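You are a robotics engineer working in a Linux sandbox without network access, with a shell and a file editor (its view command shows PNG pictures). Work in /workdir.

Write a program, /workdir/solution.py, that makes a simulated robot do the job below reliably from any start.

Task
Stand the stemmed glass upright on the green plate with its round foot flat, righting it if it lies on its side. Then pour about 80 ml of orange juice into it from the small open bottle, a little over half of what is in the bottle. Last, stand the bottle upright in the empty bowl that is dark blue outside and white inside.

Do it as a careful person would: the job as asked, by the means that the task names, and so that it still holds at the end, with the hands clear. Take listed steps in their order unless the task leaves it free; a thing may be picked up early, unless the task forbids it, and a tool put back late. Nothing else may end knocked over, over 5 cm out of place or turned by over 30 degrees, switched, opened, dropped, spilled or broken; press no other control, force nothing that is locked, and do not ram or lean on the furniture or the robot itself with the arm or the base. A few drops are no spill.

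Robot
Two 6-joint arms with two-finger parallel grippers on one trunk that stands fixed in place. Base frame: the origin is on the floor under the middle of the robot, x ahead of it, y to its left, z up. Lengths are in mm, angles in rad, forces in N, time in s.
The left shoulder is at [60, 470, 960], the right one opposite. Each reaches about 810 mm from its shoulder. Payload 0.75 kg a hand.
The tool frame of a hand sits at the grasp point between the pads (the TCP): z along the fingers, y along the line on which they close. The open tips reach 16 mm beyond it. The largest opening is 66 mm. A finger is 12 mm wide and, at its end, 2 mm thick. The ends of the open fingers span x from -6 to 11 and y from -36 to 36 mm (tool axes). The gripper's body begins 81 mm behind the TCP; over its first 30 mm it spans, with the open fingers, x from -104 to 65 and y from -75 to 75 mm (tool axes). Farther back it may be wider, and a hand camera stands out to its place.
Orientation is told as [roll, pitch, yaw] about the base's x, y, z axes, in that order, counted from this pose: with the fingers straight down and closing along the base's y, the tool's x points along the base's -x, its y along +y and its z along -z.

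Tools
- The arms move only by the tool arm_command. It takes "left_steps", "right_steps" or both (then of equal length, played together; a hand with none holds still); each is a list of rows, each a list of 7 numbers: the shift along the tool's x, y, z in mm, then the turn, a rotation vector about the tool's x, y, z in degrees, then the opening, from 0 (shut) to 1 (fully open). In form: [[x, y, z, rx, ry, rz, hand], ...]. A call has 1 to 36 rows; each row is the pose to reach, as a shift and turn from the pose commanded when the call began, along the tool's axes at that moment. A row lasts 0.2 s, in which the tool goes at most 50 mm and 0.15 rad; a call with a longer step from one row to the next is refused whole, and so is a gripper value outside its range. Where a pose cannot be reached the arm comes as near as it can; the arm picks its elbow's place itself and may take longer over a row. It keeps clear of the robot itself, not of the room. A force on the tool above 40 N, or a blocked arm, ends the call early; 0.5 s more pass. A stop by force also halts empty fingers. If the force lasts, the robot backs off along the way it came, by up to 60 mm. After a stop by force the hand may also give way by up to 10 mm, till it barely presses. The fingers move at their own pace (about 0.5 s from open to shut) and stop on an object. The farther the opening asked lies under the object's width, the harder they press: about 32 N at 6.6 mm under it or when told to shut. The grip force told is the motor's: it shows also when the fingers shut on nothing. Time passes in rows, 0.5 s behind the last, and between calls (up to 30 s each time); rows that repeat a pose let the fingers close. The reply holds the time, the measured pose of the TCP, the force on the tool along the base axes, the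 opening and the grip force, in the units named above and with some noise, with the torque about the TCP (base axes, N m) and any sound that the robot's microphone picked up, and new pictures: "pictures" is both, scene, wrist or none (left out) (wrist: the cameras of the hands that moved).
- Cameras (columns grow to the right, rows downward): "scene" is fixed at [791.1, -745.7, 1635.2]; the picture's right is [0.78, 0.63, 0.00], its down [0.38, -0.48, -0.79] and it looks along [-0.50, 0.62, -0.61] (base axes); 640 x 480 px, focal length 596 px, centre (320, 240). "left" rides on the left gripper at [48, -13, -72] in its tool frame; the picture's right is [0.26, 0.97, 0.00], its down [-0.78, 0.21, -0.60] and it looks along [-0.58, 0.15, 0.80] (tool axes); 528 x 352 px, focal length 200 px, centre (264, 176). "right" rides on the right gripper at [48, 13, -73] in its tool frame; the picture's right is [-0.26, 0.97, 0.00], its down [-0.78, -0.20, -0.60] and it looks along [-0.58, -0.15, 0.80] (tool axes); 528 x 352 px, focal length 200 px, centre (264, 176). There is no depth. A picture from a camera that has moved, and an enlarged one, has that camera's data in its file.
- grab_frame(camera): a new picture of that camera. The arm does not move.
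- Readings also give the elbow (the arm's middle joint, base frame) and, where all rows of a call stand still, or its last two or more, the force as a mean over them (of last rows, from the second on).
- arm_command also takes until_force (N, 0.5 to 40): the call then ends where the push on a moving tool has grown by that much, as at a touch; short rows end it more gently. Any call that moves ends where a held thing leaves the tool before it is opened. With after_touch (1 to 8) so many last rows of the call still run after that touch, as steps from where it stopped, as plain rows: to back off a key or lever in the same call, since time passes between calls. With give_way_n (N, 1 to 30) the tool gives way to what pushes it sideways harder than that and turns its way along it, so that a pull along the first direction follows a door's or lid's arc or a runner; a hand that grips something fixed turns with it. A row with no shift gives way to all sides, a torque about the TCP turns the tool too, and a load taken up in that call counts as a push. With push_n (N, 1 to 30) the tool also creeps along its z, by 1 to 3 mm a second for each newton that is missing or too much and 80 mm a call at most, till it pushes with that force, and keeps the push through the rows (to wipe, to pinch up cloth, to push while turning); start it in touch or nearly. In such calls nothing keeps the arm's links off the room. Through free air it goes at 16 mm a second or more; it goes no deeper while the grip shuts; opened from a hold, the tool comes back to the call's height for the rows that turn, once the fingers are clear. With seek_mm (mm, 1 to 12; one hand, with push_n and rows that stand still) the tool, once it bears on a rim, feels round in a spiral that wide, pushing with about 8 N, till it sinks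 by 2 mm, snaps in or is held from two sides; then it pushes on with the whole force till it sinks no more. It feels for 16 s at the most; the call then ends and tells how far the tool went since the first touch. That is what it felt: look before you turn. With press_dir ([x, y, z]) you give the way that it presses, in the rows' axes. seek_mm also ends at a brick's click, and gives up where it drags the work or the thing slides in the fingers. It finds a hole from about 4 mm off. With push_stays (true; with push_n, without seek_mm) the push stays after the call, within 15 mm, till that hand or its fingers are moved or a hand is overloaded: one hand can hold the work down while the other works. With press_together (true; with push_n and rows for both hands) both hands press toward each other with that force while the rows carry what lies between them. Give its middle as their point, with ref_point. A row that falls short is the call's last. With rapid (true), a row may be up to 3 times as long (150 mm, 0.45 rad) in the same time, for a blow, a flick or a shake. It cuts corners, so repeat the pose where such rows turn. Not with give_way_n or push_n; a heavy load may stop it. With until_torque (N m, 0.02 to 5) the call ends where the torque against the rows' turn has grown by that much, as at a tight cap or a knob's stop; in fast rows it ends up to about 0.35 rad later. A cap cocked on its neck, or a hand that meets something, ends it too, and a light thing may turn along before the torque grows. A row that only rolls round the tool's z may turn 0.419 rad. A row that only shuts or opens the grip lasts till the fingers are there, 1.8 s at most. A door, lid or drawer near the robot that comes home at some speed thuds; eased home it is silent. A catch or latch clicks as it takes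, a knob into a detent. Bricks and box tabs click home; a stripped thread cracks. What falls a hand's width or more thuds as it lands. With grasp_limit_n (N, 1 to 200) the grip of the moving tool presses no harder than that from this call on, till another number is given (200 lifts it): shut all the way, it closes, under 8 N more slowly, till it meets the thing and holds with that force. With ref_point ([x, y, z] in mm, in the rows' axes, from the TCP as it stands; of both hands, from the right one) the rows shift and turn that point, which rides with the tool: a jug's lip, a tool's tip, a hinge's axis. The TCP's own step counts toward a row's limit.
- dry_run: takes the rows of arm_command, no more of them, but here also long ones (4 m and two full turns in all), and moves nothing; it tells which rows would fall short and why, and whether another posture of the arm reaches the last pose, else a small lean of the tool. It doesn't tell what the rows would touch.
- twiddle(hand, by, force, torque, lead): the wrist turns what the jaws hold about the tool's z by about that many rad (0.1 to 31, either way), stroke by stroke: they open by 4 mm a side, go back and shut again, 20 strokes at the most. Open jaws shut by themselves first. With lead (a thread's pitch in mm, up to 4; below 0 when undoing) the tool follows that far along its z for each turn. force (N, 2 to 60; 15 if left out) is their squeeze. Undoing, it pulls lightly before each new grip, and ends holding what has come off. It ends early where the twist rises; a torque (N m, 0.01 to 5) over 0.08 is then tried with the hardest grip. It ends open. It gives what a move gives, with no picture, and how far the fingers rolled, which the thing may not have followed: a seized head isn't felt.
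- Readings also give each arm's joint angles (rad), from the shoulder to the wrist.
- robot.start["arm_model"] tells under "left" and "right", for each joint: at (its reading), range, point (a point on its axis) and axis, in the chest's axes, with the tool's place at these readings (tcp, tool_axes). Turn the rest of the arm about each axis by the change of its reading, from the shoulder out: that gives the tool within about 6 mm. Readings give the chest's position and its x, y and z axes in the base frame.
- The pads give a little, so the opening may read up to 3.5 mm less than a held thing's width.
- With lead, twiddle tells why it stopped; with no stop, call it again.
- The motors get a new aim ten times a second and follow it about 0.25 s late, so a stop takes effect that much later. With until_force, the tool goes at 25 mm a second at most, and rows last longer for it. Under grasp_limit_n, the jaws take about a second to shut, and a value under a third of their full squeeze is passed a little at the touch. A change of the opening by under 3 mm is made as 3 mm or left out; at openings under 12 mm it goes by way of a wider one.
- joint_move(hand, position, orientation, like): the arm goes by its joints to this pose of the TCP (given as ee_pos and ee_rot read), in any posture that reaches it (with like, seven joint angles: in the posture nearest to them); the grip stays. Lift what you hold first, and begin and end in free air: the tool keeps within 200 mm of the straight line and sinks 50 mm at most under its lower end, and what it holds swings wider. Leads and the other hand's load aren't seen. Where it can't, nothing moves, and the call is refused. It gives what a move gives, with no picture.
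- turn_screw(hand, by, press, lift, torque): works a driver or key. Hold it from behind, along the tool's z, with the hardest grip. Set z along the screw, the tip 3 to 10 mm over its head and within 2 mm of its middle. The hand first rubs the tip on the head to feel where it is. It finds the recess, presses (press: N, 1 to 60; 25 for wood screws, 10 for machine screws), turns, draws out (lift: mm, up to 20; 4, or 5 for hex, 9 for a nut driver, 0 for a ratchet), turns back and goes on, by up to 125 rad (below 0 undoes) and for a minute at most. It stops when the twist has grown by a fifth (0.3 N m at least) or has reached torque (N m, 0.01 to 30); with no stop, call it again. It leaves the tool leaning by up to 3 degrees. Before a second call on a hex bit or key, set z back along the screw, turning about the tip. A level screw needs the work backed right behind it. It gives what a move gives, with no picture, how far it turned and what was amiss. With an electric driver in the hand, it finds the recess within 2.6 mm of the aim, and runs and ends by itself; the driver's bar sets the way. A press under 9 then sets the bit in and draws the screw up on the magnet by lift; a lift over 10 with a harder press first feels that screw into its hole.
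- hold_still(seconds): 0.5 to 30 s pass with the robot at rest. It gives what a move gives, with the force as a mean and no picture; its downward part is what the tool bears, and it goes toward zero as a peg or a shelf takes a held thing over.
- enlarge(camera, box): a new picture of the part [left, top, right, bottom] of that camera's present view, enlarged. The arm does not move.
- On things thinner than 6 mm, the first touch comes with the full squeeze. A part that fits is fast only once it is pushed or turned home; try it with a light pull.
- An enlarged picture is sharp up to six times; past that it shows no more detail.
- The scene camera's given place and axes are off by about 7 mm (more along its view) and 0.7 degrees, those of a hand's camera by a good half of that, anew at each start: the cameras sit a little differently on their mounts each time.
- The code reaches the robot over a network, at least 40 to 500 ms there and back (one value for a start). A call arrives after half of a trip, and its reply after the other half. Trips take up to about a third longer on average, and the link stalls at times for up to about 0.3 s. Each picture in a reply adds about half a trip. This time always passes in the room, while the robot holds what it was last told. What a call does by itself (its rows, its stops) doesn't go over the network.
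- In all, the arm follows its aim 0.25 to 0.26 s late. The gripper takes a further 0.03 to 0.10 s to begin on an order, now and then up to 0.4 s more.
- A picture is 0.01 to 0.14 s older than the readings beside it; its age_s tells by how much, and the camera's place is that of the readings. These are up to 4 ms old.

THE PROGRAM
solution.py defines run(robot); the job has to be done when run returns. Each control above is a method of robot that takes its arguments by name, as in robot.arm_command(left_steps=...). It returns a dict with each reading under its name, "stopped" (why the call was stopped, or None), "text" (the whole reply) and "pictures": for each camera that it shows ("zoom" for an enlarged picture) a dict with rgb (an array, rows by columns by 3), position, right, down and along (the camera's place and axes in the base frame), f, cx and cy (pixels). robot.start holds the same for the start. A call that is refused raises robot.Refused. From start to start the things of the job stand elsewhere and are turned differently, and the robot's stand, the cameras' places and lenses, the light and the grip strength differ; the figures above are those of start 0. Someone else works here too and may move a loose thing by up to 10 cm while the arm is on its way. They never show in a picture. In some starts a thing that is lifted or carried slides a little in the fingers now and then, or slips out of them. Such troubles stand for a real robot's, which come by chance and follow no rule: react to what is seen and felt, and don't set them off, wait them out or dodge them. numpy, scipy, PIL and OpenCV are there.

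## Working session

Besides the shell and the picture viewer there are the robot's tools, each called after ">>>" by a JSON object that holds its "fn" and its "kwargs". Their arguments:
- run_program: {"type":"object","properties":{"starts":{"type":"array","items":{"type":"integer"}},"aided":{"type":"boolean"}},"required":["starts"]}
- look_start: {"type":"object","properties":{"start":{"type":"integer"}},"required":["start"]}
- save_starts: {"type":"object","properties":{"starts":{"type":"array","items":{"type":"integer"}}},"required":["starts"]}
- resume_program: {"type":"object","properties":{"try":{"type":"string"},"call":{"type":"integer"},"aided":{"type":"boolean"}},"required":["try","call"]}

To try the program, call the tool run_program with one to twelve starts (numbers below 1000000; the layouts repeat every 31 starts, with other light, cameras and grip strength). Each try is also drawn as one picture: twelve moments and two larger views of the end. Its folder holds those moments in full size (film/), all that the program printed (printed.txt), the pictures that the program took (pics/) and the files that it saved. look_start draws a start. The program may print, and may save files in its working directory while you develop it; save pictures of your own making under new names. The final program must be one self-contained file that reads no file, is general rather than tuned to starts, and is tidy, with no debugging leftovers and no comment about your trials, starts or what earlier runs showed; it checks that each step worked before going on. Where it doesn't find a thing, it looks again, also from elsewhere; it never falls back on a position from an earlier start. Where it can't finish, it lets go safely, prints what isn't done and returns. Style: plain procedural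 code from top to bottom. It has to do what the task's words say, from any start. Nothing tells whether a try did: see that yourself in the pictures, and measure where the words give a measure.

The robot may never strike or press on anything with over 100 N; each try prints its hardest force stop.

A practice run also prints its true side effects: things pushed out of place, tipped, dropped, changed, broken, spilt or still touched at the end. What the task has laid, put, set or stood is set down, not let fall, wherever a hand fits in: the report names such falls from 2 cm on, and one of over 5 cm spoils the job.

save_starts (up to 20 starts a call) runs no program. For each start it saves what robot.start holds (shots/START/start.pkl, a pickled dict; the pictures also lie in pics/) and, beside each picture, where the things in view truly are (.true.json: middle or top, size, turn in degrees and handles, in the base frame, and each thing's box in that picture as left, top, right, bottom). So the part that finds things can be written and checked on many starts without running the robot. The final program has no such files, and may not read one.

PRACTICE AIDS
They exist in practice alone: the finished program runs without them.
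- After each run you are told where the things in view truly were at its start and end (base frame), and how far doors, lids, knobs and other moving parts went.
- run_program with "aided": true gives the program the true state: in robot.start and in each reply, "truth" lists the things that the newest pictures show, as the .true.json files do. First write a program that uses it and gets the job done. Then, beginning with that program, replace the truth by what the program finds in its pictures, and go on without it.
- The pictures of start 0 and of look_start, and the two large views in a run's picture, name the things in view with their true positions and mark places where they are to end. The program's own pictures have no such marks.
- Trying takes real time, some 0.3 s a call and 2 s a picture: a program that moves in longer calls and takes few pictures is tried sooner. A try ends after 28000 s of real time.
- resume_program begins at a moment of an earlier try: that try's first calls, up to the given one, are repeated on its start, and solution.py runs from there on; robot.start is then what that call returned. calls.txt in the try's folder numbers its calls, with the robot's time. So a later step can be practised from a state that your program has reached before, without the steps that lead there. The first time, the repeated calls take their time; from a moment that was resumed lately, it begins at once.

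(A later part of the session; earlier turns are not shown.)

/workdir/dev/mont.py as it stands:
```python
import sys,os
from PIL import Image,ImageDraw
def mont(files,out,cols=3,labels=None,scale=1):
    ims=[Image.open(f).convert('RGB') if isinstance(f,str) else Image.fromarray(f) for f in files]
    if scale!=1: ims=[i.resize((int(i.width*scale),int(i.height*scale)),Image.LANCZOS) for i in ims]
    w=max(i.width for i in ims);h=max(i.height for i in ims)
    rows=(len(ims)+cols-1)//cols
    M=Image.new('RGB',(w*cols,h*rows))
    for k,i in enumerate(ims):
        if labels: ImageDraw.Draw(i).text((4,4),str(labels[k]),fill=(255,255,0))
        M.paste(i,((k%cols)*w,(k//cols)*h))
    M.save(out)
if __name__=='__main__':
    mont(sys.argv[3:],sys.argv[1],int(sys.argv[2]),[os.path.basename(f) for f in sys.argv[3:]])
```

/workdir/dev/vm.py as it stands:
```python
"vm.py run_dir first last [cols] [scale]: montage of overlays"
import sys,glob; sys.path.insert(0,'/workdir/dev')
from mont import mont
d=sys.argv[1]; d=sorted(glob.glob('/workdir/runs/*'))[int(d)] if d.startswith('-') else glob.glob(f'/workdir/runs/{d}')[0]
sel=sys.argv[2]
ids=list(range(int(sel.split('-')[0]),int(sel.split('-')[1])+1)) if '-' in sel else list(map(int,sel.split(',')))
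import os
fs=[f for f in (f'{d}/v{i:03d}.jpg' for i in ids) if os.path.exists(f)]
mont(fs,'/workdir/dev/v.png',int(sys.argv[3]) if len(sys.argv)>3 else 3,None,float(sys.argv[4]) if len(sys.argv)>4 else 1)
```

```bash
cd /workdir; grep -n "!!\|INJECT\|glass_on_plate search\|pick_glass\|seek_glass" runs/040_start3/dbg.txt | grep -v ":#" | cut -c1-200; grep "FINAL" runs/040*/dbg.txt
```

```text
2:   v2 seek_glass<seek_glass search glass [ 524.  -450.3  943.3] tilt 81.9 az 89 yaw 0.2 level 0.0 m 0.48 (2.1s) off [ 4. -4.  2.]
4:   v3 pick_glass<stand_glass search glass [ 519.2 -393.   969.6] tilt 88.2 az 91 yaw 67.4 level 72.0 m 0.01 (1.0s) off [-5. 54. 20.]
5:!! While standing the glass on the plate: the glass is not where it was.
11:   v5 seek_glass<seek_glass search glass [ 524.  -450.3  943.4] tilt 81.9 az 89 yaw 79.5 level 0.0 m 0.49 (2.0s) off [ 4. -4.  2.]
13:   v6 pick_glass<stand_glass search glass [ 522.3 -445.4  938.8] tilt 81.2 az 91 yaw 42.0 level 72.0 m 0.37 (1.0s) off [-1.  1. -1.]
16:   v7 take<pick_glass search glass [ 523.8 -445.9  936.5] tilt 79.3 az 91 yaw 47.6 level 72.0 m 0.42 (0.6s) off [ 0. -0. -1.]
20:   v8 take<pick_glass search glass [ 522.6 -445.2  939.6] tilt 80.8 az 91 yaw 43.6 level 72.0 m 0.37 (0.5s) off [-1.  1. -0.]
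24:   v9 take<pick_glass search glass [ 522.4 -445.8  939.9] tilt 81.4 az 91 yaw 41.6 level 72.0 m 0.38 (0.5s) off [-1.  0. -0.]
35:!! While standing the glass on the plate: the glass is not where it was.
70:   v26 glass_on_plate<glass_on_plate search glass [ 563.  -284.8  906.7] tilt 0.4 az 54 yaw 0.0 level 72.0 m 0.34 (0.5s) off [ 10. -11.   1.]
75:!! While pouring the juice: the bottle is not where it was.
115:   v42 glass_on_plate<glass_on_plate search glass [ 568.2 -285.1  906.8] tilt 0.3 az 73 yaw 90.0 level 71.0 m 0.35 (0.5s) off [ 15. -12.   1.]
116:INJECT glass_on_plate false True
117:!! While standing the glass on the plate: the glass no longer stands on the plate.
125:   v45 glass_on_plate<glass_on_plate search glass [ 564.  -285.6  906.1] tilt 0.5 az 65 yaw 0.0 level 71.0 m 0.33 (0.5s) off [ 11. -12.   0.]
126:INJECT glass_on_plate false True
170:   v54 seek_glass<seek_glass search glass [ 464.5 -502.1  978.8] tilt 83.6 az 1 yaw 90.0 level 0.0 m -0.01 (1.9s) off [ -12. -228.    4.]
171:   v55 seek_glass<seek_glass search glass [ 313.5 -289.1  927.2] tilt 81.8 az -11 yaw 80.0 level 0.0 m 0.02 (1.8s) off [-165.  -30.  -45.]
172:   v56 seek_glass<seek_glass search glass [ 574.8 -499.2  919.3] tilt 74.4 az -178 yaw 0.7 level 0.0 m 0.06 (1.8s) off [ -52. -228.  -43.]
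173:   v57 seek_glass<seek_glass search glass [ 559.9 -278.9  913.8] tilt 0.3 az 137 yaw 0.1 level 0.0 m 0.63 (1.8s) off [ 7. -6.  8.]
175:   v58 pick_glass<stand_glass search glass [ 555.  -282.1  904.1] tilt 2.3 az 94 yaw 89.9 level 71.0 m 0.37 (0.8s) off [ 2. -6. -2.]
178:   v59 take<pick_glass search glass [ 555.7 -280.8  906.1] tilt 1.9 az 100 yaw 89.8 level 71.0 m 0.40 (0.5s) off [ 2. -5.  0.]
182:   v60 take<pick_glass search glass [ 554.4 -281.2  905.3] tilt 2.2 az 95 yaw 89.7 level 71.0 m 0.42 (0.5s) off [ 1. -5. -1.]
222:   v76 glass_on_plate<glass_on_plate search glass [ 563.6 -287.6  906.6] tilt 0.5 az 50 yaw 0.0 level 71.0 m 0.34 (0.5s) off [ 10. -12.   1.]
263:   v90 glass_on_plate<glass_on_plate search glass [ 566.7 -279.6  907.3] tilt 1.1 az -82 yaw 0.0 level 71.1 m 0.35 (0.5s) off [13. -6.  1.]
276:   v99 glass_on_plate<glass_on_plate search glass [ 569.1 -289.8  905. ] tilt 0.5 az -151 yaw 90.0 level 71.0 m 0.33 (0.5s) off [ 14. -15.  -1.]
290:   v105 glass_on_plate<glass_on_plate search glass [ 569.5 -291.9  904. ] tilt 0.9 az -123 yaw 0.0 level 70.8 m 0.32 (0.5s) off [ 15. -18.  -2.]
291:!! While standing the glass on the plate: the glass no longer stands on the plate.
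299:   v108 glass_on_plate<glass_on_plate search glass [ 559.9 -292.9  906.7] tilt 0.4 az -125 yaw 0.0 level 70.8 m 0.34 (0.5s) off [  6. -18.   1.]
306:   v111 glass_on_plate<glass_on_plate search glass [ 567.5 -288.4  905.9] tilt 0.5 az 26 yaw 0.1 level 70.8 m 0.32 (0.5s) off [ 14. -13.  -0.]
319:   v120 glass_on_plate<glass_on_plate search glass [ 568.3 -289.6  905.2] tilt 0.3 az -124 yaw 90.0 level 70.2 m 0.35 (0.5s) off [ 14. -15.  -1.]
333:   v126 glass_on_plate<glass_on_plate search glass [ 568.2 -288.4  905.9] tilt 0.2 az 3 yaw 0.0 level 68.8 m 0.34 (0.5s) off [ 14. -13.  -0.]
348:   v132 glass_on_plate<glass_on_plate search glass [ 568.3 -288.4  905.3] tilt 1.7 az -58 yaw 0.1 level 41.8 m 0.25 (0.5s) off [ 15. -15.  -1.]
362:   v138 glass_on_plate<glass_on_plate search glass [ 567.8 -288.6  904.8] tilt 1.8 az -61 yaw 0.1 level 29.0 m 0.25 (0.5s) off [ 15. -16.  -1.]
386:!! While standing the bottle in the bowl: the bowl has been moved.
477:!! While standing the bottle in the bowl: the bottle is not seen upright in the bowl.
485:!! Done: the glass stands on the plate with about 81 ml in it, the bottle in the bowl.
runs/040_start3/dbg.txt:   FINAL level 28.3 -> 82.1 ml (own 80.6) m 0.50 [555.0, -13.0, 972.0] tilt 0 [556.0, -11.0, 934.0] tilt 0
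runs/040_start9/dbg.txt:   FINAL level 31.3 -> 77.4 ml (own 77.2) m 0.54 [489.0, 82.0, 972.0] tilt 0 [486.0, 81.0, 934.0] tilt 0
```

```bash
cd /workdir && sed -n 26,50p runs/040_start3/dbg.txt | cut -c1-200; python dev/vm.py 040_start3 12,13,15,16 2 1.0
```

```text
   OPEN v10 coupe glass [522.0, -370.0, 952.0] tilt 81 plate [551.0, -269.0, 910.0] tilt 0 bowl [556.0, -11.0, 934.0] tilt 0
#32 47.9 set_grip<set_grip r at [ 520.2 -382.2  950.4] err [-1.4  1.1 -3.4] [-0.1  0.4  0.1] F [0. 1. 6.] w 7.4 24.9 q4,5 -0.17 1.11  
   SHUT v11 coupe glass [521.0, -370.0, 951.0] tilt 81 plate [551.0, -269.0, 910.0] tilt 0 bowl [556.0, -11.0, 934.0] tilt 0
#34 50.8 lift<pick_glass r at [ 522.3 -382.1 1076.6] err [  0.7   1.2 -17.2] [-0.6  2.1  0. ] F [ -9.  -2. -11.] w 7.0 24.7 q4,5 -0.15 1.56  
#35 52.8 move_joints<watch l at [ 331.1   17.5 1182.1] err [ 0.8 -0.2 -7.9] [0.9 0.8 0.1] F [-10.  19. -17.] w 65.9 0.0 q4,5 0.00 1.44  
   v12 stand_glass dish plate [ 548.2 -274.7  922.4] tilt 6.7 az 117 yaw 0.1 level 0.0 m 0.00 (0.1s) off [-3. -5. 22.]
#38 60.6 stand_glass r at [ 547.6 -275.9 1078.1] err [-0.6 -1.2 -7.9] [-0.5  1.1  0.2] F [-10.  -4.  -4.] w 7.0 25.5 q4,5 0.00 1.41  
#39 63.2 move_joints<stand_glass r at [ 551.8 -274.4 1031.2] err [  3.6   0.3 -24.8] [-1.2  2.7 -0.1] F [16.  6. -4.] w 7.0 25.3 q4,5 0.00 -0.25  
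   v13 stand_glass search glass [ 532.3 -278.7  984.9] tilt 9.4 az 25 yaw 21.4 level 72.0 m 0.10 (2.8s) off [-11.  -5.  17.]
!! While standing the glass on the plate: the glass is not where it was.
#43 72.5 withdraw<recover l at [ 330.2   17.2 1192.1] err [-0.1 -0.5 -6.7] [0.8 0.7 0. ] F [-12.  19. -18.] w 65.9 0.0 q4,5 0.00 1.49  
#44 74.5 move_joints<rest l at [ 231.6  298.4 1167. ] err [ 1.6 -1.6 -3. ] [ 0.8  0.5 -0.1] F [ 3. -6. 11.] w 65.9 0.1 q4,5 -0.01 1.43  
#45 76.7 glide_in_reach<recover r at [ 552.5 -272.  1117.8] err [  4.3   2.7 -32.2] [-1.2  3.3  0. ] F [  3.   1. -12.] w 7.0 25.3 q4,5 0.04 0.05  
#46 78.6 move_joints<rest r at [ 233.6 -257.8 1164. ] err [ 3.6  2.2 -6. ] [-1.4  1.1 -0.1] F [7. 8. 5.] w 7.0 25.6 q4,5 -0.05 -0.20  
   v14 seek_dish<seek_dish dish plate [ 553.8 -272.6  899. ] tilt 1.5 az -11 yaw 0.0 level 0.0 m 0.00 (0.1s) off [ 3. -4. -1.]
#48 80.9 move_joints<watch l at [ 472.1   58.6 1134.5] err [ -1.6   0.8 -10.5] [ 1.1  1.3 -0.1] F [-18.  13. -10.] w 65.9 0.1 q4,5 0.48 1.27  
   v15 stand_glass dish plate [ 560.9 -277.7  911.7] tilt 3.2 az 154 yaw 0.0 level 0.0 m 0.00 (0.4s) off [ 9. -8. 12.]
#51 86.7 move_joints<stand_glass r at [ 556.4 -277.5 1043.7] err [ -4.5   0.2 -12.3] [-0.6  1.5  0.2] F [-13.  -5.  -1.] w 7.0 25.2 q4,5 -0.01 -0.25  
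   v16 stand_glass search glass [ 562.  -306.3  980.2] tilt 12.6 az 6 yaw 21.1 level 72.0 m 0.30 (2.9s) off [ 18. -32.  -2.]
#54 94.0 settle<stand_glass r at [ 562.7 -276.6 1037.2] err [-1.7  1.2 -4.9] [-0.4  0.7  0.1] F [2. 0. 6.] w 7.0 25.0 q4,5 0.00 -0.45  
   HELD glass tcp in thing [-0.   0.  65.2] dip 4.2 lean 6.8
   v17 steer<stand_in dish plate [ 560.5 -277.5  900.3] tilt 0.2 az -95 yaw 0.0 level 0.0 m 0.00 (0.5s) off [10. -9.  0.]
   v18 steer<stand_in search glass [ 566.  -282.   973.1] tilt 7.6 az 4 yaw 21.7 level 72.0 m 0.28 (1.0s) off [ 11. -10.   0.]
#58 98.7 settle<steer r at [ 556.5 -273.8 1003.5] err [-1.  -2.6 -4.9] [-0.4  1.  -0.2] F [2. 0. 6.] w 7.0 25.1 q4,5 0.00 -0.57  
#59 99.7 settle<steer r at [ 555.1 -269.9 1002.2] err [-1.6 -2.4 -5.7] [-0.2  1.  -0.2] F [ 0. -2.  6.] w 7.0 25.1 q4,5 0.00 -0.58  
```

View /workdir/dev/v.png

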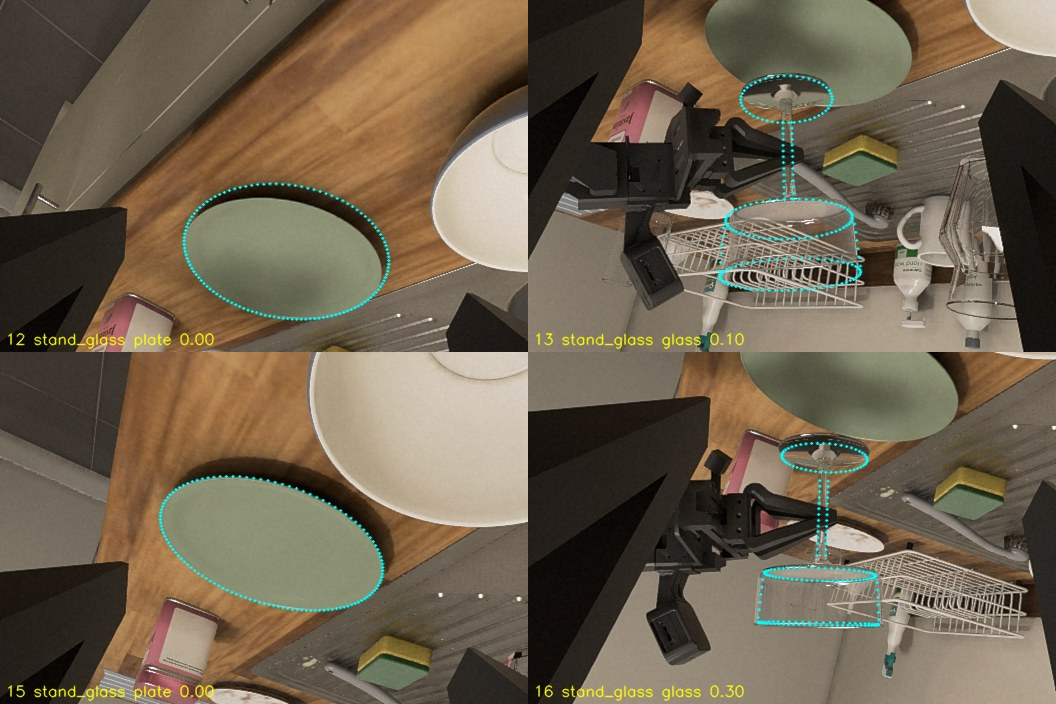

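```bash
cd /workdir && wc -l src/*.py && cat build.sh && ls dev runs | head -120
```

```text
  124 src/a_base.py
  388 src/b_vision.py
  198 src/c_motion.py
  593 src/d_task.py
 1303 total
#!/bin/bash
# usage: build.sh [extra dev files...]
cd /workdir; cat src/*.py "$@" > solution.py; python -c "import ast;ast.parse(open('solution.py').read())"; wc -l solution.py
dev:
aid.py
an_play.py
bot.pkl
cal.pkl
e1.py
e2.py
e3.py
e4.py
e40.py
e41.py
e42.py
ed.py
exp1.py
exp2.py
exp_play.py
exp_spill.py
from.py
gset.pkl
inject.py
lg.py
lib.py
lib0.py
list.py
m0.png
m1.png
m2.png
m3.png
m4.png
manh.py
meas.pkl
mkset.py
mont.py
mounts.pkl
own.pkl
reach.py
src_012
src_013
src_016
src_021
src_026
src_033
src_037
t.py
t1.py
t2.py
t20.py
t21.py
t22.py
t23.py
t24.py
t25.py
t26.py
t27.py
t28.py
t29.py
t3.py
t30.py
t31.py
t32.py
t33.py
t34.py
t4.py
t40.py
t41.py
t42.py
t43.py
t44.py
t45.py
t46.py
t47.py
t48.py
t49.py
t5.py
t50.py
t51.py
t52.py
t53.py
t54.py
t6.py
t7.py
t8.py
t9.py
tail.py
tail_test.py
v.png
v1.png
v2.png
viz.py
vm.py
x1.py

runs:
003_start3
004_start8
005_start8
006_start0
006_start1
006_start12
006_start14
006_start20
006_start3
006_start5
006_start6
007_start8
008_start8
009_start0
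009_start3
010_start0
010_start3
011_start0
012_start0
013_start1
013_start2
013_start3
013_start4
014_start0
014_start1
014_start10
014_start11
```

```bash
cd /workdir && cat src/a_base.py src/b_vision.py
```

```text
"""Stand a stemmed glass on a plate, pour 80 ml of juice into it, and stand the bottle in a bowl.

Lengths are in mm. A pose is a pair (position, 3 x 3 matrix of axes) in the base frame. The arms'
readings are some degrees off, so every fine move goes by what a camera sees relative to a hand,
or by what it sees of two things at once.
"""
from types import SimpleNamespace

import cv2
import numpy as np
from scipy.linalg import block_diag
from scipy.spatial.transform import Rotation

COUNTER = 900.0
WANTED_ML = 80.0
UP = np.array([0.0, 0.0, 1.0])
UNMOVED = (np.zeros(3), np.eye(3))
WORKSPACE = (np.array([450.0, 0.0, COUNTER]), 520.0)       # middle and radius of what the hands reach of the counter
TRIES = 10                                                 # how many troubles are worked round before giving up

# The robot.
HANDS = ("left", "right")
OTHER = {"left": "right", "right": "left"}
SHOULDERS = {"left": np.array([60.0, 470.0, 960.0]), "right": np.array([60.0, -470.0, 960.0])}
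UPPER_ARM = (59.55, 300.0)                                 # the elbow's place: ahead of and above the shoulder
FOREARM = 300.0
HAND_LENGTH = 199.7
LONGEST_SPAN = 582.0                                       # shoulder to wrist; a straighter arm feels forces that aren't there
RESTING = {"left": ((230, 300, 1170), 60), "right": ((230, -260, 1170), -8)}  # place and dip, clear of the counter
FINGERS_DOWN = np.diag([-1.0, 1.0, -1.0])
FINGER_END = np.array([(-12.0, 35.9, -20), (-0.9, 33.3, 16), (9.0, 33.6, 16), (18.1, 39.4, -15)])  # its corners, tool frame

# The things, each in its own frame: origin in the middle of its base, z along its axis.
GLASS_HEIGHT = 154.0
GLASS_RINGS = ((39.7, 0.8), (49.5, 110.0), (52.5, 153.3))  # radius and height of foot, bowl's base, rim
STEM = ((3.8, 22.0), (3.8, 92.0))                          # radius and height at both ends
GLASS_WALL = ((50.7, 116.0), (52.7, 149.0))
BOTTLE_HEIGHT = 127.5
BOTTLE_HALF_WIDTH = 23.8
BOTTLE_CHAMFER = 4.5
BOTTLE_SHOULDER = 94.0
BOTTLE_NECK = (18.2, 112.0)
BOTTLE_MOUTH = (16.0, 127.5)
JUICE_HALF_WIDTH = 23.4
JUICE_POWER = 3.2                                          # the cavity's section is a superellipse
JUICE_BEVEL = (2.2, 2.3, 5.7)                              # inset and height of its floor, height of its wall's foot
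ML_PER_MM = 1.92
USUAL_LEVEL = 72.0                                         # of a bottle that holds somewhat under twice the wanted amount
SPILLING = ((10, 20, 34, 50.5, 67.5, 81, 92), (95, 90, 85, 80, 75, 70, 64))  # juice levels, and the tilts at which they run over

# How far a fit may stray from its guess: mm along, across and above the line of sight, degrees
# about these three ways, mm of juice level. What a view can't tell is fixed.
FIXED = 1e-3
ANY_POSE = (20, 20, 20, 4, 4, 4, FIXED)
SIDE_ON = (20, 20, 20, 4, FIXED, 4, FIXED)
SIDE_ON_AND_LEVEL = (20, 20, 20, 4, FIXED, 4, 12)
LEVEL_AT_REST = (8, 8, 5, 3, FIXED, 3, 24)
BETWEEN_PADS = (8, 1, 8, 1, 6, 1, 2)

# The grasps: height on the thing, and how far the fingers dip while it is upright.
GLASS_GRIP, GLASS_DIP = 65.0, 15.0
LEAST_DIP = 11.0                                           # with less, the hand would meet the plate's rim
MOST_LEAN = 15.0                                           # from which the glass is still rocked onto its foot
CARRY_GRIP, CARRY_DIP = 80.0, 52.0                         # the left hand on the bottle
POUR_GRIP, POUR_DIP = 34.0, 2.0                            # the right hand on the bottle
POUR_SHORT, POUR_ABOVE = 2.0, 40.0                         # the tipped bottle's mouth, from the middle of the glass's rim
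POUR_AHEAD = 10.0                                          # any farther past the glass's middle, the hand would meet its rim
POUR_BACK = 80.0                                           # how far the bottle is drawn back between helpings
HANDOVER = np.array([200.0, 60.0, 1050.0])                 # the bottle's base when it changes hands
HANDOVER_AZIMUTHS = {"left": -104.8, "right": 75.2}        # the right hand points away from its shoulder there


# ---------------------------------------------------------------- geometry

def unit(v):
    return np.asarray(v, float) / np.linalg.norm(v, axis=-1, keepdims=True)


def turn(vector):
    return Rotation.from_rotvec(vector).as_matrix()


def turn_of(matrix):
    return Rotation.from_matrix(matrix).as_rotvec()


def angle(a, b):
    """Angle between two directions, in degrees."""
    return np.degrees(np.arccos(np.clip(unit(a) @ unit(b), -1, 1)))


def swing(a, b):
    """The smallest turn that takes direction a to direction b."""
    axis = np.cross(unit(a), unit(b))
    return turn(axis / max(np.linalg.norm(axis), 1e-9) * np.radians(angle(a, b)))


def heading(azimuth):
    return np.array([np.cos(np.radians(azimuth)), np.sin(np.radians(azimuth)), 0.0])


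def azimuth_of(v):
    return np.degrees(np.arctan2(v[1], v[0]))


def dip_of(v):
    return angle(v, UP) - 90


def level_distance(a, b):
    return np.hypot(a[0] - b[0], a[1] - b[1])


def yawed(azimuth):
    return turn(UP * np.radians(azimuth))


def compose(a, b):
    return a[0] + a[1] @ b[0], a[1] @ b[1]


def inverse(a):
    return -a[1].T @ a[0], a[1].T


# ---------------------------------------------------------------- pictures

def axes_of(picture):
    return np.column_stack([picture["right"], picture["down"], picture["along"]])


def camera_of(picture):
    return np.array(picture["position"], float), axes_of(picture)


def seen_from(picture, camera):
    """The same picture with another pose of its camera."""
    return dict(picture, position=camera[0], right=camera[1][:, 0], down=camera[1][:, 1], along=camera[1][:, 2])


def sight_axes(picture, point):
    """The level way along the line of sight to a point, the one across it, and the vertical."""
    return yawed(azimuth_of(point - picture["position"]))


def project(picture, points):
    local = (points - picture["position"]) @ axes_of(picture)
    return local[..., :2] / np.maximum(local[..., 2:], 1.0) * picture["f"] + [picture["cx"] - 0.5, picture["cy"] - 0.5]


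def pixels_per_mm(picture, point):
    return picture["f"] / max((point - picture["position"]) @ picture["along"], 1.0)


def in_picture(picture, pixels, margin=2):
    rows, columns = picture["rgb"].shape[:2]
    return (pixels >= margin).all(-1) & (pixels < [columns - margin, rows - margin]).all(-1)


def sample(image, pixels):
    grid = pixels.reshape(len(pixels), -1, 2).astype(np.float32)
    values = cv2.remap(image, grid, None, cv2.INTER_LINEAR, borderMode=cv2.BORDER_REPLICATE)
    return values.reshape(pixels.shape[:-1] + (-1,))


def log_colours(picture, blur=0.8):
    return np.log(cv2.GaussianBlur(picture["rgb"].astype(np.float32), (0, 0), blur) + 10)


def ramp(values, low, high):
    return np.clip((values - low) / (high - low), 0, 1)


def orangeness(picture):
    """How much each pixel looks like juice. Below the horizon it has to outdo the wooden counter."""
    red, green, blue = cv2.split(log_colours(picture))
    rows, columns = np.indices(red.shape)
    rays = unit(np.dstack([columns - picture["cx"], rows - picture["cy"], np.full(red.shape, picture["f"])]))
    below = ramp(rays @ axes_of(picture)[2], -0.1, -0.3).astype(np.float32)
    hue = ramp(red - green, 0.1 + 0.1 * below, 0.25 + 0.15 * below) * ramp(red - green, 1.25, 1.05)
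    return ramp(red - blue, 0.4, 0.65 + 0.95 * below) * hue * ramp(red, 4.15, 4.45)


def greenness(picture):
    red, green, blue = cv2.split(log_colours(picture))
    return ramp(green - red, -0.12, -0.04) * ramp(2 * green - red - blue, 0.04, 0.14) * ramp(green, 3.7, 4.1)


def whiteness(picture):
    red, green, blue = cv2.split(log_colours(picture))
    return ramp(np.abs(red - blue), 0.6, 0.4) * ramp(2 * green - red - blue, 0.3, 0.2) * ramp(blue, 4.3, 4.8)


# ---------------------------------------------------------------- outlines
# An outline takes the camera's place and the vertical (both in the thing's frame) and the juice
# level. It gives points, their tangents, and how far each point rises with the level.

def ring(radius, height, count):
    a = np.linspace(0, 2 * np.pi, count, endpoint=False)
    out = np.column_stack([np.cos(a), np.sin(a), np.zeros(count)])
    return out * radius + UP * height, np.cross(UP, out), np.zeros(count)


def flanks(eye, low, high, count):
    """The two lines along which a round wall is seen from the side; low and high: radius, height."""
    aside = np.degrees(np.arccos(min(low[0] / max(np.hypot(*eye[:2]), 1e-6), 1.0)))
    points = [heading(azimuth_of(eye) + sign * aside) * radius + UP * z
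              for sign in (-1, 1) for radius, z in np.linspace(low, high, count)]
    return np.array(points), np.tile(UP, (2 * count, 1)), np.zeros(2 * count)


def joined(*parts):
    return tuple(np.concatenate(field) for field in zip(*parts))


def glass_parts(eye):
    foot, base, rim = GLASS_RINGS
    return ring(*foot, 48), flanks(eye, *STEM, 14), ring(*base, 60), joined(ring(*rim, 60), flanks(eye, *GLASS_WALL, 6))


def glass_outline(eye, up, level):
    return joined(*glass_parts(eye))


def juice_section(count):
    a = np.linspace(0, 2 * np.pi, count, endpoint=False)
    ray = np.column_stack([np.cos(a), np.sin(a), np.zeros(count)])
    points = JUICE_HALF_WIDTH * ray / (np.abs(ray) ** JUICE_POWER).sum(1, keepdims=True) ** (1 / JUICE_POWER)
    return points, unit(np.sign(ray) * np.abs(ray) ** (JUICE_POWER - 1))


def bottle_section():
    a, b = BOTTLE_HALF_WIDTH, BOTTLE_HALF_WIDTH - BOTTLE_CHAMFER
    side = np.array([(a, y, 0) for y in np.linspace(-b, b, 12)] + [((a + b) / 2, (a + b) / 2, 0)])
    out = np.array([(1, 0, 0)] * 12 + [unit((1, 1, 0))])
    quarters = [yawed(k * 90).T for k in range(4)]
    return np.vstack([side @ q for q in quarters]), np.vstack([out @ q for q in quarters])


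def column(eye, section, normals, bevel, tops, rises):
    """What shows of an upright column: its flanks, its top edge, and both edges of the bevel at its base.

    bevel: how far the floor is set in, its height, and the height at which the wall begins.
    """
    inset, low, high = bevel
    floor, knee, top = section - inset * normals + UP * low, section + UP * high, section + np.outer(tops, UP)
    wall_shows = ((eye - section) * normals).sum(1) > 0
    bevel_shows = ((eye - knee) * (normals * (high - low) - UP * inset)).sum(1) > 0
    from_below = low - eye[2] > 0.05 * np.hypot(*eye[:2])
    edges = ((floor, bevel_shows | (from_below & ~wall_shows), 0.0), (knee, wall_shows, 0.0),
             (top, wall_shows | (eye[2] > tops.mean() + 15), rises))
    parts = [(edge[shows], unit(np.roll(edge, -1, 0) - np.roll(edge, 1, 0))[shows], np.full(shows.sum(), rise))
             for edge, shows, rise in edges]
    aside = np.cross(section - eye, eye)[:, 2] / np.linalg.norm((section - eye)[:, :2], axis=1)
    for i in (aside.argmin(), aside.argmax()):
        parts.append((np.linspace(knee[i], top[i], 20)[2:-2], np.tile(UP, (16, 1)), np.zeros(16)))
    return joined(*parts)


def bottle_outline(eye, up, level):
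    """The bottle, about upright, with its juice. From low down its body hides its neck."""
    (wall, wall_normals), (juice, juice_normals) = bottle_section(), juice_section(88)
    neck = [ring(*BOTTLE_NECK, 30), ring(*BOTTLE_MOUTH, 30)] if eye[2] > BOTTLE_HEIGHT / 2 else []
    return joined(column(eye, wall, wall_normals, (0, 2, 2), np.full(len(wall), BOTTLE_SHOULDER), 0.0),
                  column(eye, juice, juice_normals, JUICE_BEVEL, level - juice @ up / up[2], 1.0), *neck)


def fingers_outline(eye, up, level):
    """The ends of the open fingers as their hand's camera sees them, in the tool's frame."""
    parts = []
    for corners in (FINGER_END, FINGER_END * [1, -1, 1]):
        for a, b, count in zip(corners, corners[1:], (16, 8, 16)):
            parts.append((np.linspace(a, b, count + 2)[1:-1], np.tile(unit(b - a), (count, 1)), np.zeros(count)))
    return joined(*parts)


def traced(picture, outline, pose, level):
    """An outline as a picture would show it: points (base frame), pixels, normals, rise."""
    position, axes = pose
    points, tangents, rise = outline((picture["position"] - position) @ axes, axes[2], level)
    points = position + points @ axes.T
    pixels = project(picture, points)
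    along = project(picture, points + 0.1 * tangents @ axes.T) - pixels
    normals = unit(along[:, ::-1] * [-1, 1] + 1e-9)
    seen = in_picture(picture, pixels)
    return points[seen], pixels[seen], normals[seen], rise[seen], len(seen)


def edge_profiles(image, pixels, normals, reach):
    """The image's values and the strength of edges along an outline, at whole pixels to both sides of it."""
    across = np.arange(-reach - 3, reach + 4)[None, :, None, None] * normals[:, None, None]
    along = np.arange(-3, 4, 1.5)[None, None, :, None] * (normals[:, ::-1] * [-1, 1])[:, None, None]
    values = sample(image, pixels[:, None, None] + across + along).mean(2)
    energy = (np.diff(values, axis=1) ** 2).mean(2)
    weights = (0.07, 0.17, 0.26, 0.26, 0.17, 0.07)
    return values[:, 3:-3], np.sqrt(sum(w * energy[:, k:k + 2 * reach + 1] for k, w in enumerate(weights)))


def fit_outline(picture, image, outline, pose, spread, reach, level=0.0, faint=0.02):
    """Moves a thing till its outline lies on the image's edges.

    Gives pose, level and the share of the outline that has an edge under it.
    """
    position, axes = pose
    sight = sight_axes(picture, position)
    ways = block_diag(sight, sight, 1)
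    weight = ways / (np.array(spread, float) * [1, 1, 1, *np.radians([1, 1, 1]), 1]) ** 2 @ ways.T
    pivot = outline(UP * 1e3 + 500, UP, level)[0].mean(0) * UP
    strayed = np.zeros(7)
    scale = pixels_per_mm(picture, position + axes @ pivot)
    for width in np.geomspace(max(reach * scale, 2.5), 1.5, 14):
        points, pixels, normals, rise, _ = traced(picture, outline, (position, axes), level)
        if len(points) < 12:
            return (position, axes), level, 0.0
        span = int(2 * width) + 1
        offsets = np.arange(-span, span + 1)
        strength = edge_profiles(image, pixels, normals, span)[1]
        peaks = (strength[:, 1:-1] >= strength[:, :-2]) & (strength[:, 1:-1] > strength[:, 2:])
        merit = np.pad(peaks, ((0, 0), (1, 1))) * strength ** 2 / (strength ** 2 + faint ** 2)
        best = np.clip((merit * np.exp(-0.5 * (offsets / width) ** 2)).argmax(1), 1, 2 * span - 1)
        index = np.arange(len(points))
        before, peak, after = (strength[index, best + k] for k in (-1, 0, 1))
        miss = offsets[best] + np.clip(0.5 * (before - after) / np.minimum(before - 2 * peak + after, -1e-9), -1, 1)
        centre = position + axes @ pivot
        slope = np.column_stack([((project(picture, points + 0.01 * e) - pixels) * normals).sum(1) * 100 for e in np.eye(3)])
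        jacobian = np.column_stack([slope, np.cross(points - centre, slope), slope @ axes[:, 2] * rise])
        step = np.zeros(7)
        for softness in (1.0, 0.5, 0.35):
            trust = merit[index, best] / (1 + ((miss - jacobian @ step) / (softness * width + 0.3)) ** 2)
            trust /= (0.5 * width + 0.5) ** 2
            step = np.linalg.solve(jacobian.T * trust @ jacobian + weight, jacobian.T * trust @ miss - weight @ strayed)
        strayed += step
        axes = turn(step[3:6]) @ axes
        position = centre + step[:3] - axes @ pivot
        level += step[6]
    count = traced(picture, outline, (position, axes), level)[4]
    return (position, axes), level, (merit[index, best] * np.exp(-0.5 * (miss / 1.2) ** 2)).sum() / count


# ---------------------------------------------------------------- finding things

def true_mount(picture, tool):
    """A hand camera's pose on its tool, put right by where it shows the ends of the open fingers."""
    mount = compose(inverse(tool), camera_of(picture))
    red = log_colours(picture)[..., 0]
    darkness = ramp(red - np.percentile(red, 20), 0.7, 0.4).astype(np.float32)
    spread = (4, 4, 4, 0.1, 0.1, 0.1, 1)
    fingers, _, match = fit_outline(seen_from(picture, mount), darkness, fingers_outline, UNMOVED, spread, 8, faint=0.08)
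    return compose(inverse(fingers), mount) if match > 0.55 else mount


def edge_directions(picture, blur):
    """Per pixel, the direction across the edges near it, as a vector at the doubled angle.

    What a pixel shares with its wider surroundings, such as the grain of wood, is taken out.
    """
    image = log_colours(picture)
    image -= cv2.GaussianBlur(image, (0, 0), 3)
    gx, gy = (cv2.Sobel(image, cv2.CV_32F, a, 1 - a, scale=1 / 8) for a in (1, 0))
    xx, yy, xy = (cv2.GaussianBlur(v.mean(2), (0, 0), 1.2) for v in (gx * gx, gy * gy, gx * gy))
    field = np.dstack([xx - yy, 2 * xy]) / (xx + yy + 3 * np.median(xx + yy))[..., None]
    return cv2.GaussianBlur(field, (0, 0), blur) - cv2.GaussianBlur(field, (0, 0), 4 * blur)


def offsets_within(radius, step, lifts=(0,)):
    steps = np.arange(-(radius // step), radius // step + 1) * step
    return np.array([(x, y, z) for x in steps for y in steps for z in lifts if np.hypot(x, y) <= radius])


def sample_shifted(picture, image, points, offsets):
    """An image's values at points (base frame), for each of many offsets of them."""
    camera = axes_of(picture)
    local = ((points - picture["position"]) @ camera).astype(np.float32) + (offsets @ camera).astype(np.float32)[:, None]
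    pixels = local[..., :2] / np.maximum(local[..., 2:], 1) * np.float32(picture["f"])
    pixels += np.float32([picture["cx"] - 0.5, picture["cy"] - 0.5])
    return np.concatenate([cv2.remap(image, pixels[i:i + 30000], None, cv2.INTER_LINEAR) for i in range(0, len(pixels), 30000)])


def likeliest(guesses, offsets, grain, score, count):
    """Of all guesses (pose, level) at all offsets, those that score best and differ from each other."""
    found = []
    for pose, level in guesses:
        scores = score(pose, level)
        for _ in range(max(2, count // len(guesses))):
            best = scores.argmax()
            found.append((scores[best], (pose[0] + offsets[best], pose[1]), level))
            scores[np.linalg.norm(offsets - offsets[best], axis=1) < 3 * grain] = -np.inf
    return [f[1:] for f in sorted(found, key=lambda f: -f[0])[:count]]


def edge_agreement(picture, field, outline, pose, level, offsets):
    """How well the picture's edges run along an outline, at each offset."""
    points, tangents, _ = outline((picture["position"] - pose[0]) @ pose[1], pose[1][2], level)
    points, tangents = pose[0] + points[::2] @ pose[1].T, tangents[::2] @ pose[1].T
    along = project(picture, points + 0.1 * tangents) - project(picture, points)
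    doubled = 2 * np.arctan2(along[:, 0], -along[:, 1])
    values = sample_shifted(picture, field, points, offsets)
    return (values[..., 0] @ np.cos(doubled) + values[..., 1] @ np.sin(doubled)) / len(points)


def glass_match(picture, image, pose):
    """How clearly the glass shows at a pose, by its three weakest parts.

    Its edges stand out from what lies beside them, and it looks much the same on both their sides.
    """
    matches = []
    for part in glass_parts((picture["position"] - pose[0]) @ pose[1]):
        _, pixels, normals, _, count = traced(picture, lambda *_: part, pose, 0)
        if len(pixels) == 0:
            matches.append(0.0)
            continue
        values, strength = edge_profiles(image, pixels, normals, 14)
        beside = (strength[:, :10] + strength[:, -10:]).mean(1) / 2 + 0.005
        step = np.sqrt(((values[:, 7:11] - values[:, -11:-7]).mean(1) ** 2).mean(1))
        standing_out = np.clip(np.log(strength[:, 13:16].max(1) / beside + 1e-6) / 0.8, -0.25, 1)
        matches.append((standing_out * ramp(step, 0.4, 0.2)).sum() / count)
    return np.mean(sorted(matches)[:3])


def search_glass(picture, guesses, offsets, grain, spread):
    """Pose, level and match of the glass's best fit, among guesses laid at all offsets."""
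    field = edge_directions(picture, max(grain / 2 * pixels_per_mm(picture, guesses[0][0][0]), 0.8))
    starts = likeliest(guesses, offsets, grain, lambda p, l: edge_agreement(picture, field, glass_outline, p, l, offsets), 16)
    image = log_colours(picture)
    fits = [fit_outline(picture, image, glass_outline, pose, spread, grain, level)[:2] for pose, level in starts]
    return max(((pose, level, glass_match(picture, image, pose)) for pose, level in fits), key=lambda fit: fit[2])


def juice_contrast(picture, colour, pose, level, offsets, margin):
    """How much more orange it is within the juice's silhouette than around it, at each offset."""
    section = juice_section(40)[0]
    body = pose[0] + np.vstack([section + UP * JUICE_BEVEL[1], section + UP * level]) @ pose[1].T
    hull = body[cv2.convexHull(project(picture, body).astype(np.float32), returnPoints=False)[:, 0]]
    hull = np.vstack([hull, hull[:1]])
    way = np.concatenate([[0], np.cumsum(np.linalg.norm(np.diff(project(picture, hull), axis=0), axis=1))])
    edge = np.column_stack([np.interp(np.linspace(0, way[-1], 48, endpoint=False), way, c) for c in hull.T])
    outward = unit(np.cross(np.roll(edge, -1, 0) - np.roll(edge, 1, 0), edge - picture["position"]))
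    outward *= np.sign(((edge - edge.mean(0)) * outward).sum())
    inside = np.vstack([edge - margin * outward, (edge[::4] + edge.mean(0)) / 2])
    means = [sample_shifted(picture, colour, points, offsets).mean(1) for points in (inside, edge + margin * outward)]
    return means[0] - means[1]


def search_bottle(picture, guesses, offsets, grain, spread):
    """Pose, level and match of the bottle's best fit, among guesses laid at all offsets."""
    blur = max(grain / 2 * pixels_per_mm(picture, guesses[0][0][0]), 0.8)
    image, colour, field = log_colours(picture), orangeness(picture), edge_directions(picture, blur)
    blurred = cv2.GaussianBlur(colour, (0, 0), blur)

    def score(pose, level):
        edges = edge_agreement(picture, field, bottle_outline, pose, level, offsets)
        return juice_contrast(picture, blurred, pose, level, offsets, grain) + 1.5 * edges

    fits = []
    for pose, level in likeliest(guesses, offsets, grain, score, 10):
        pose, level, match = fit_outline(picture, image, bottle_outline, pose, spread, grain, level, 0.03)
        fits.append((pose, level, match + juice_contrast(picture, colour, pose, level, np.zeros((1, 3)), 3)[0] / 2))
    return max(fits, key=lambda fit: fit[2])


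def search_juice(picture, guesses, offsets, grain, spread):
    """Like search_bottle, for a view from a little above: the level is put where the juice's bright surface ends all round."""
    (position, axes), _, match = search_bottle(picture, guesses, offsets, grain, spread)
    section, normals = juice_section(88)
    away = normals @ unit((position - picture["position"]) @ axes * [1, 1, 0])
    rim = position + (section - np.outer(section @ axes[2] / axes[2, 2], UP)) @ axes.T
    yellowness = cv2.GaussianBlur(picture["rgb"] @ np.float32([1, 1, -1]), (0, 0), 0.8)
    levels = np.arange(8, BOTTLE_SHOULDER, 0.2)
    within, beyond = (sum(sample_shifted(picture, yellowness, rim + np.outer(np.sign(away), UP) * side * gap,
                                         np.outer(levels, axes[:, 2])) for gap in (0.7, 1.4, 2.1)) for side in (-1, 1))
    return (position, axes), levels[((within - beyond) @ np.abs(away)).argmax()], match


def dish_contrast(picture, colour, radius, centres):
    """How much more of a colour there is in a level disc than around it, for each of many centres."""
    inside = np.vstack([ring(radius * share, 0, count)[0] for share, count in ((0.25, 6), (0.55, 12), (0.85, 18))])
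    means = [sample_shifted(picture, colour, centres[0] + points, centres - centres[0]).mean(1)
             for points in (inside, ring(radius * 1.25, 0, 24)[0])]
    return means[0] - means[1]


def find_dish(picture, dish, around, within, slack):
    """Pose of the plate or the bowl within some mm of a place, or None. slack: the camera's error in degrees."""
    def outline(*_):
        return ring(*dish.rim, 120)

    (radius, height), colour, image = dish.rim, dish.colour(picture), log_colours(picture)
    standing = (np.array([around[0], around[1], COUNTER]), np.eye(3))
    wide, near = offsets_within(within, radius / 8), offsets_within(36, 4, range(-24, 25, 8))
    spots = likeliest([(standing, 0)], wide, radius / 3, lambda p, _: dish_contrast(picture, colour, radius, p[0] + UP * height + wide), 4)
    best, most = None, 0.0
    for spot, _ in spots:
        if dish_contrast(picture, colour, radius, spot[0][None] + UP * height)[0] < 0.2:
            continue
        field = edge_directions(picture, max(2 * pixels_per_mm(picture, spot[0]), 0.8))
        starts = likeliest([(spot, 0)], near, 4, lambda p, l: edge_agreement(picture, field, outline, p, l, near), 4)
        for start, reach in [(spot, 18)] + [(start, 6) for start, _ in starts]:
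            pose, _, match = fit_outline(picture, image, outline, start, (25, 25, 20, slack, slack, 1, 1), reach, faint=0.05)
            contrast = dish_contrast(picture, colour, radius, pose[0][None] + pose[1][:, 2] * height)[0]
            if contrast > 0.2 and match > 0.45 and contrast * match ** 3 > most:
                best, most = pose, contrast * match ** 3
    return best


# The dishes: their colour inside, radius and height of the rim, height of the floor.
PLATE = SimpleNamespace(name="plate", colour=greenness, rim=(100.0, 19.0), floor=6.0)
BOWL = SimpleNamespace(name="bowl", colour=whiteness, rim=(75.0, 67.0), floor=8.0)

# What is carried: its width in the fingers, its search, the least match that is believed, the spread of its fit.
GLASS = SimpleNamespace(name="glass", height=GLASS_HEIGHT, width=2 * STEM[0][0], search=search_glass, match=0.14, spread=ANY_POSE)
BOTTLE = SimpleNamespace(name="bottle", height=BOTTLE_HEIGHT, width=2 * BOTTLE_HALF_WIDTH, search=search_bottle, match=0.42, spread=SIDE_ON)
JUICE = SimpleNamespace(name="juice", height=BOTTLE_HEIGHT, search=search_juice, match=0.42, spread=LEVEL_AT_REST)
```

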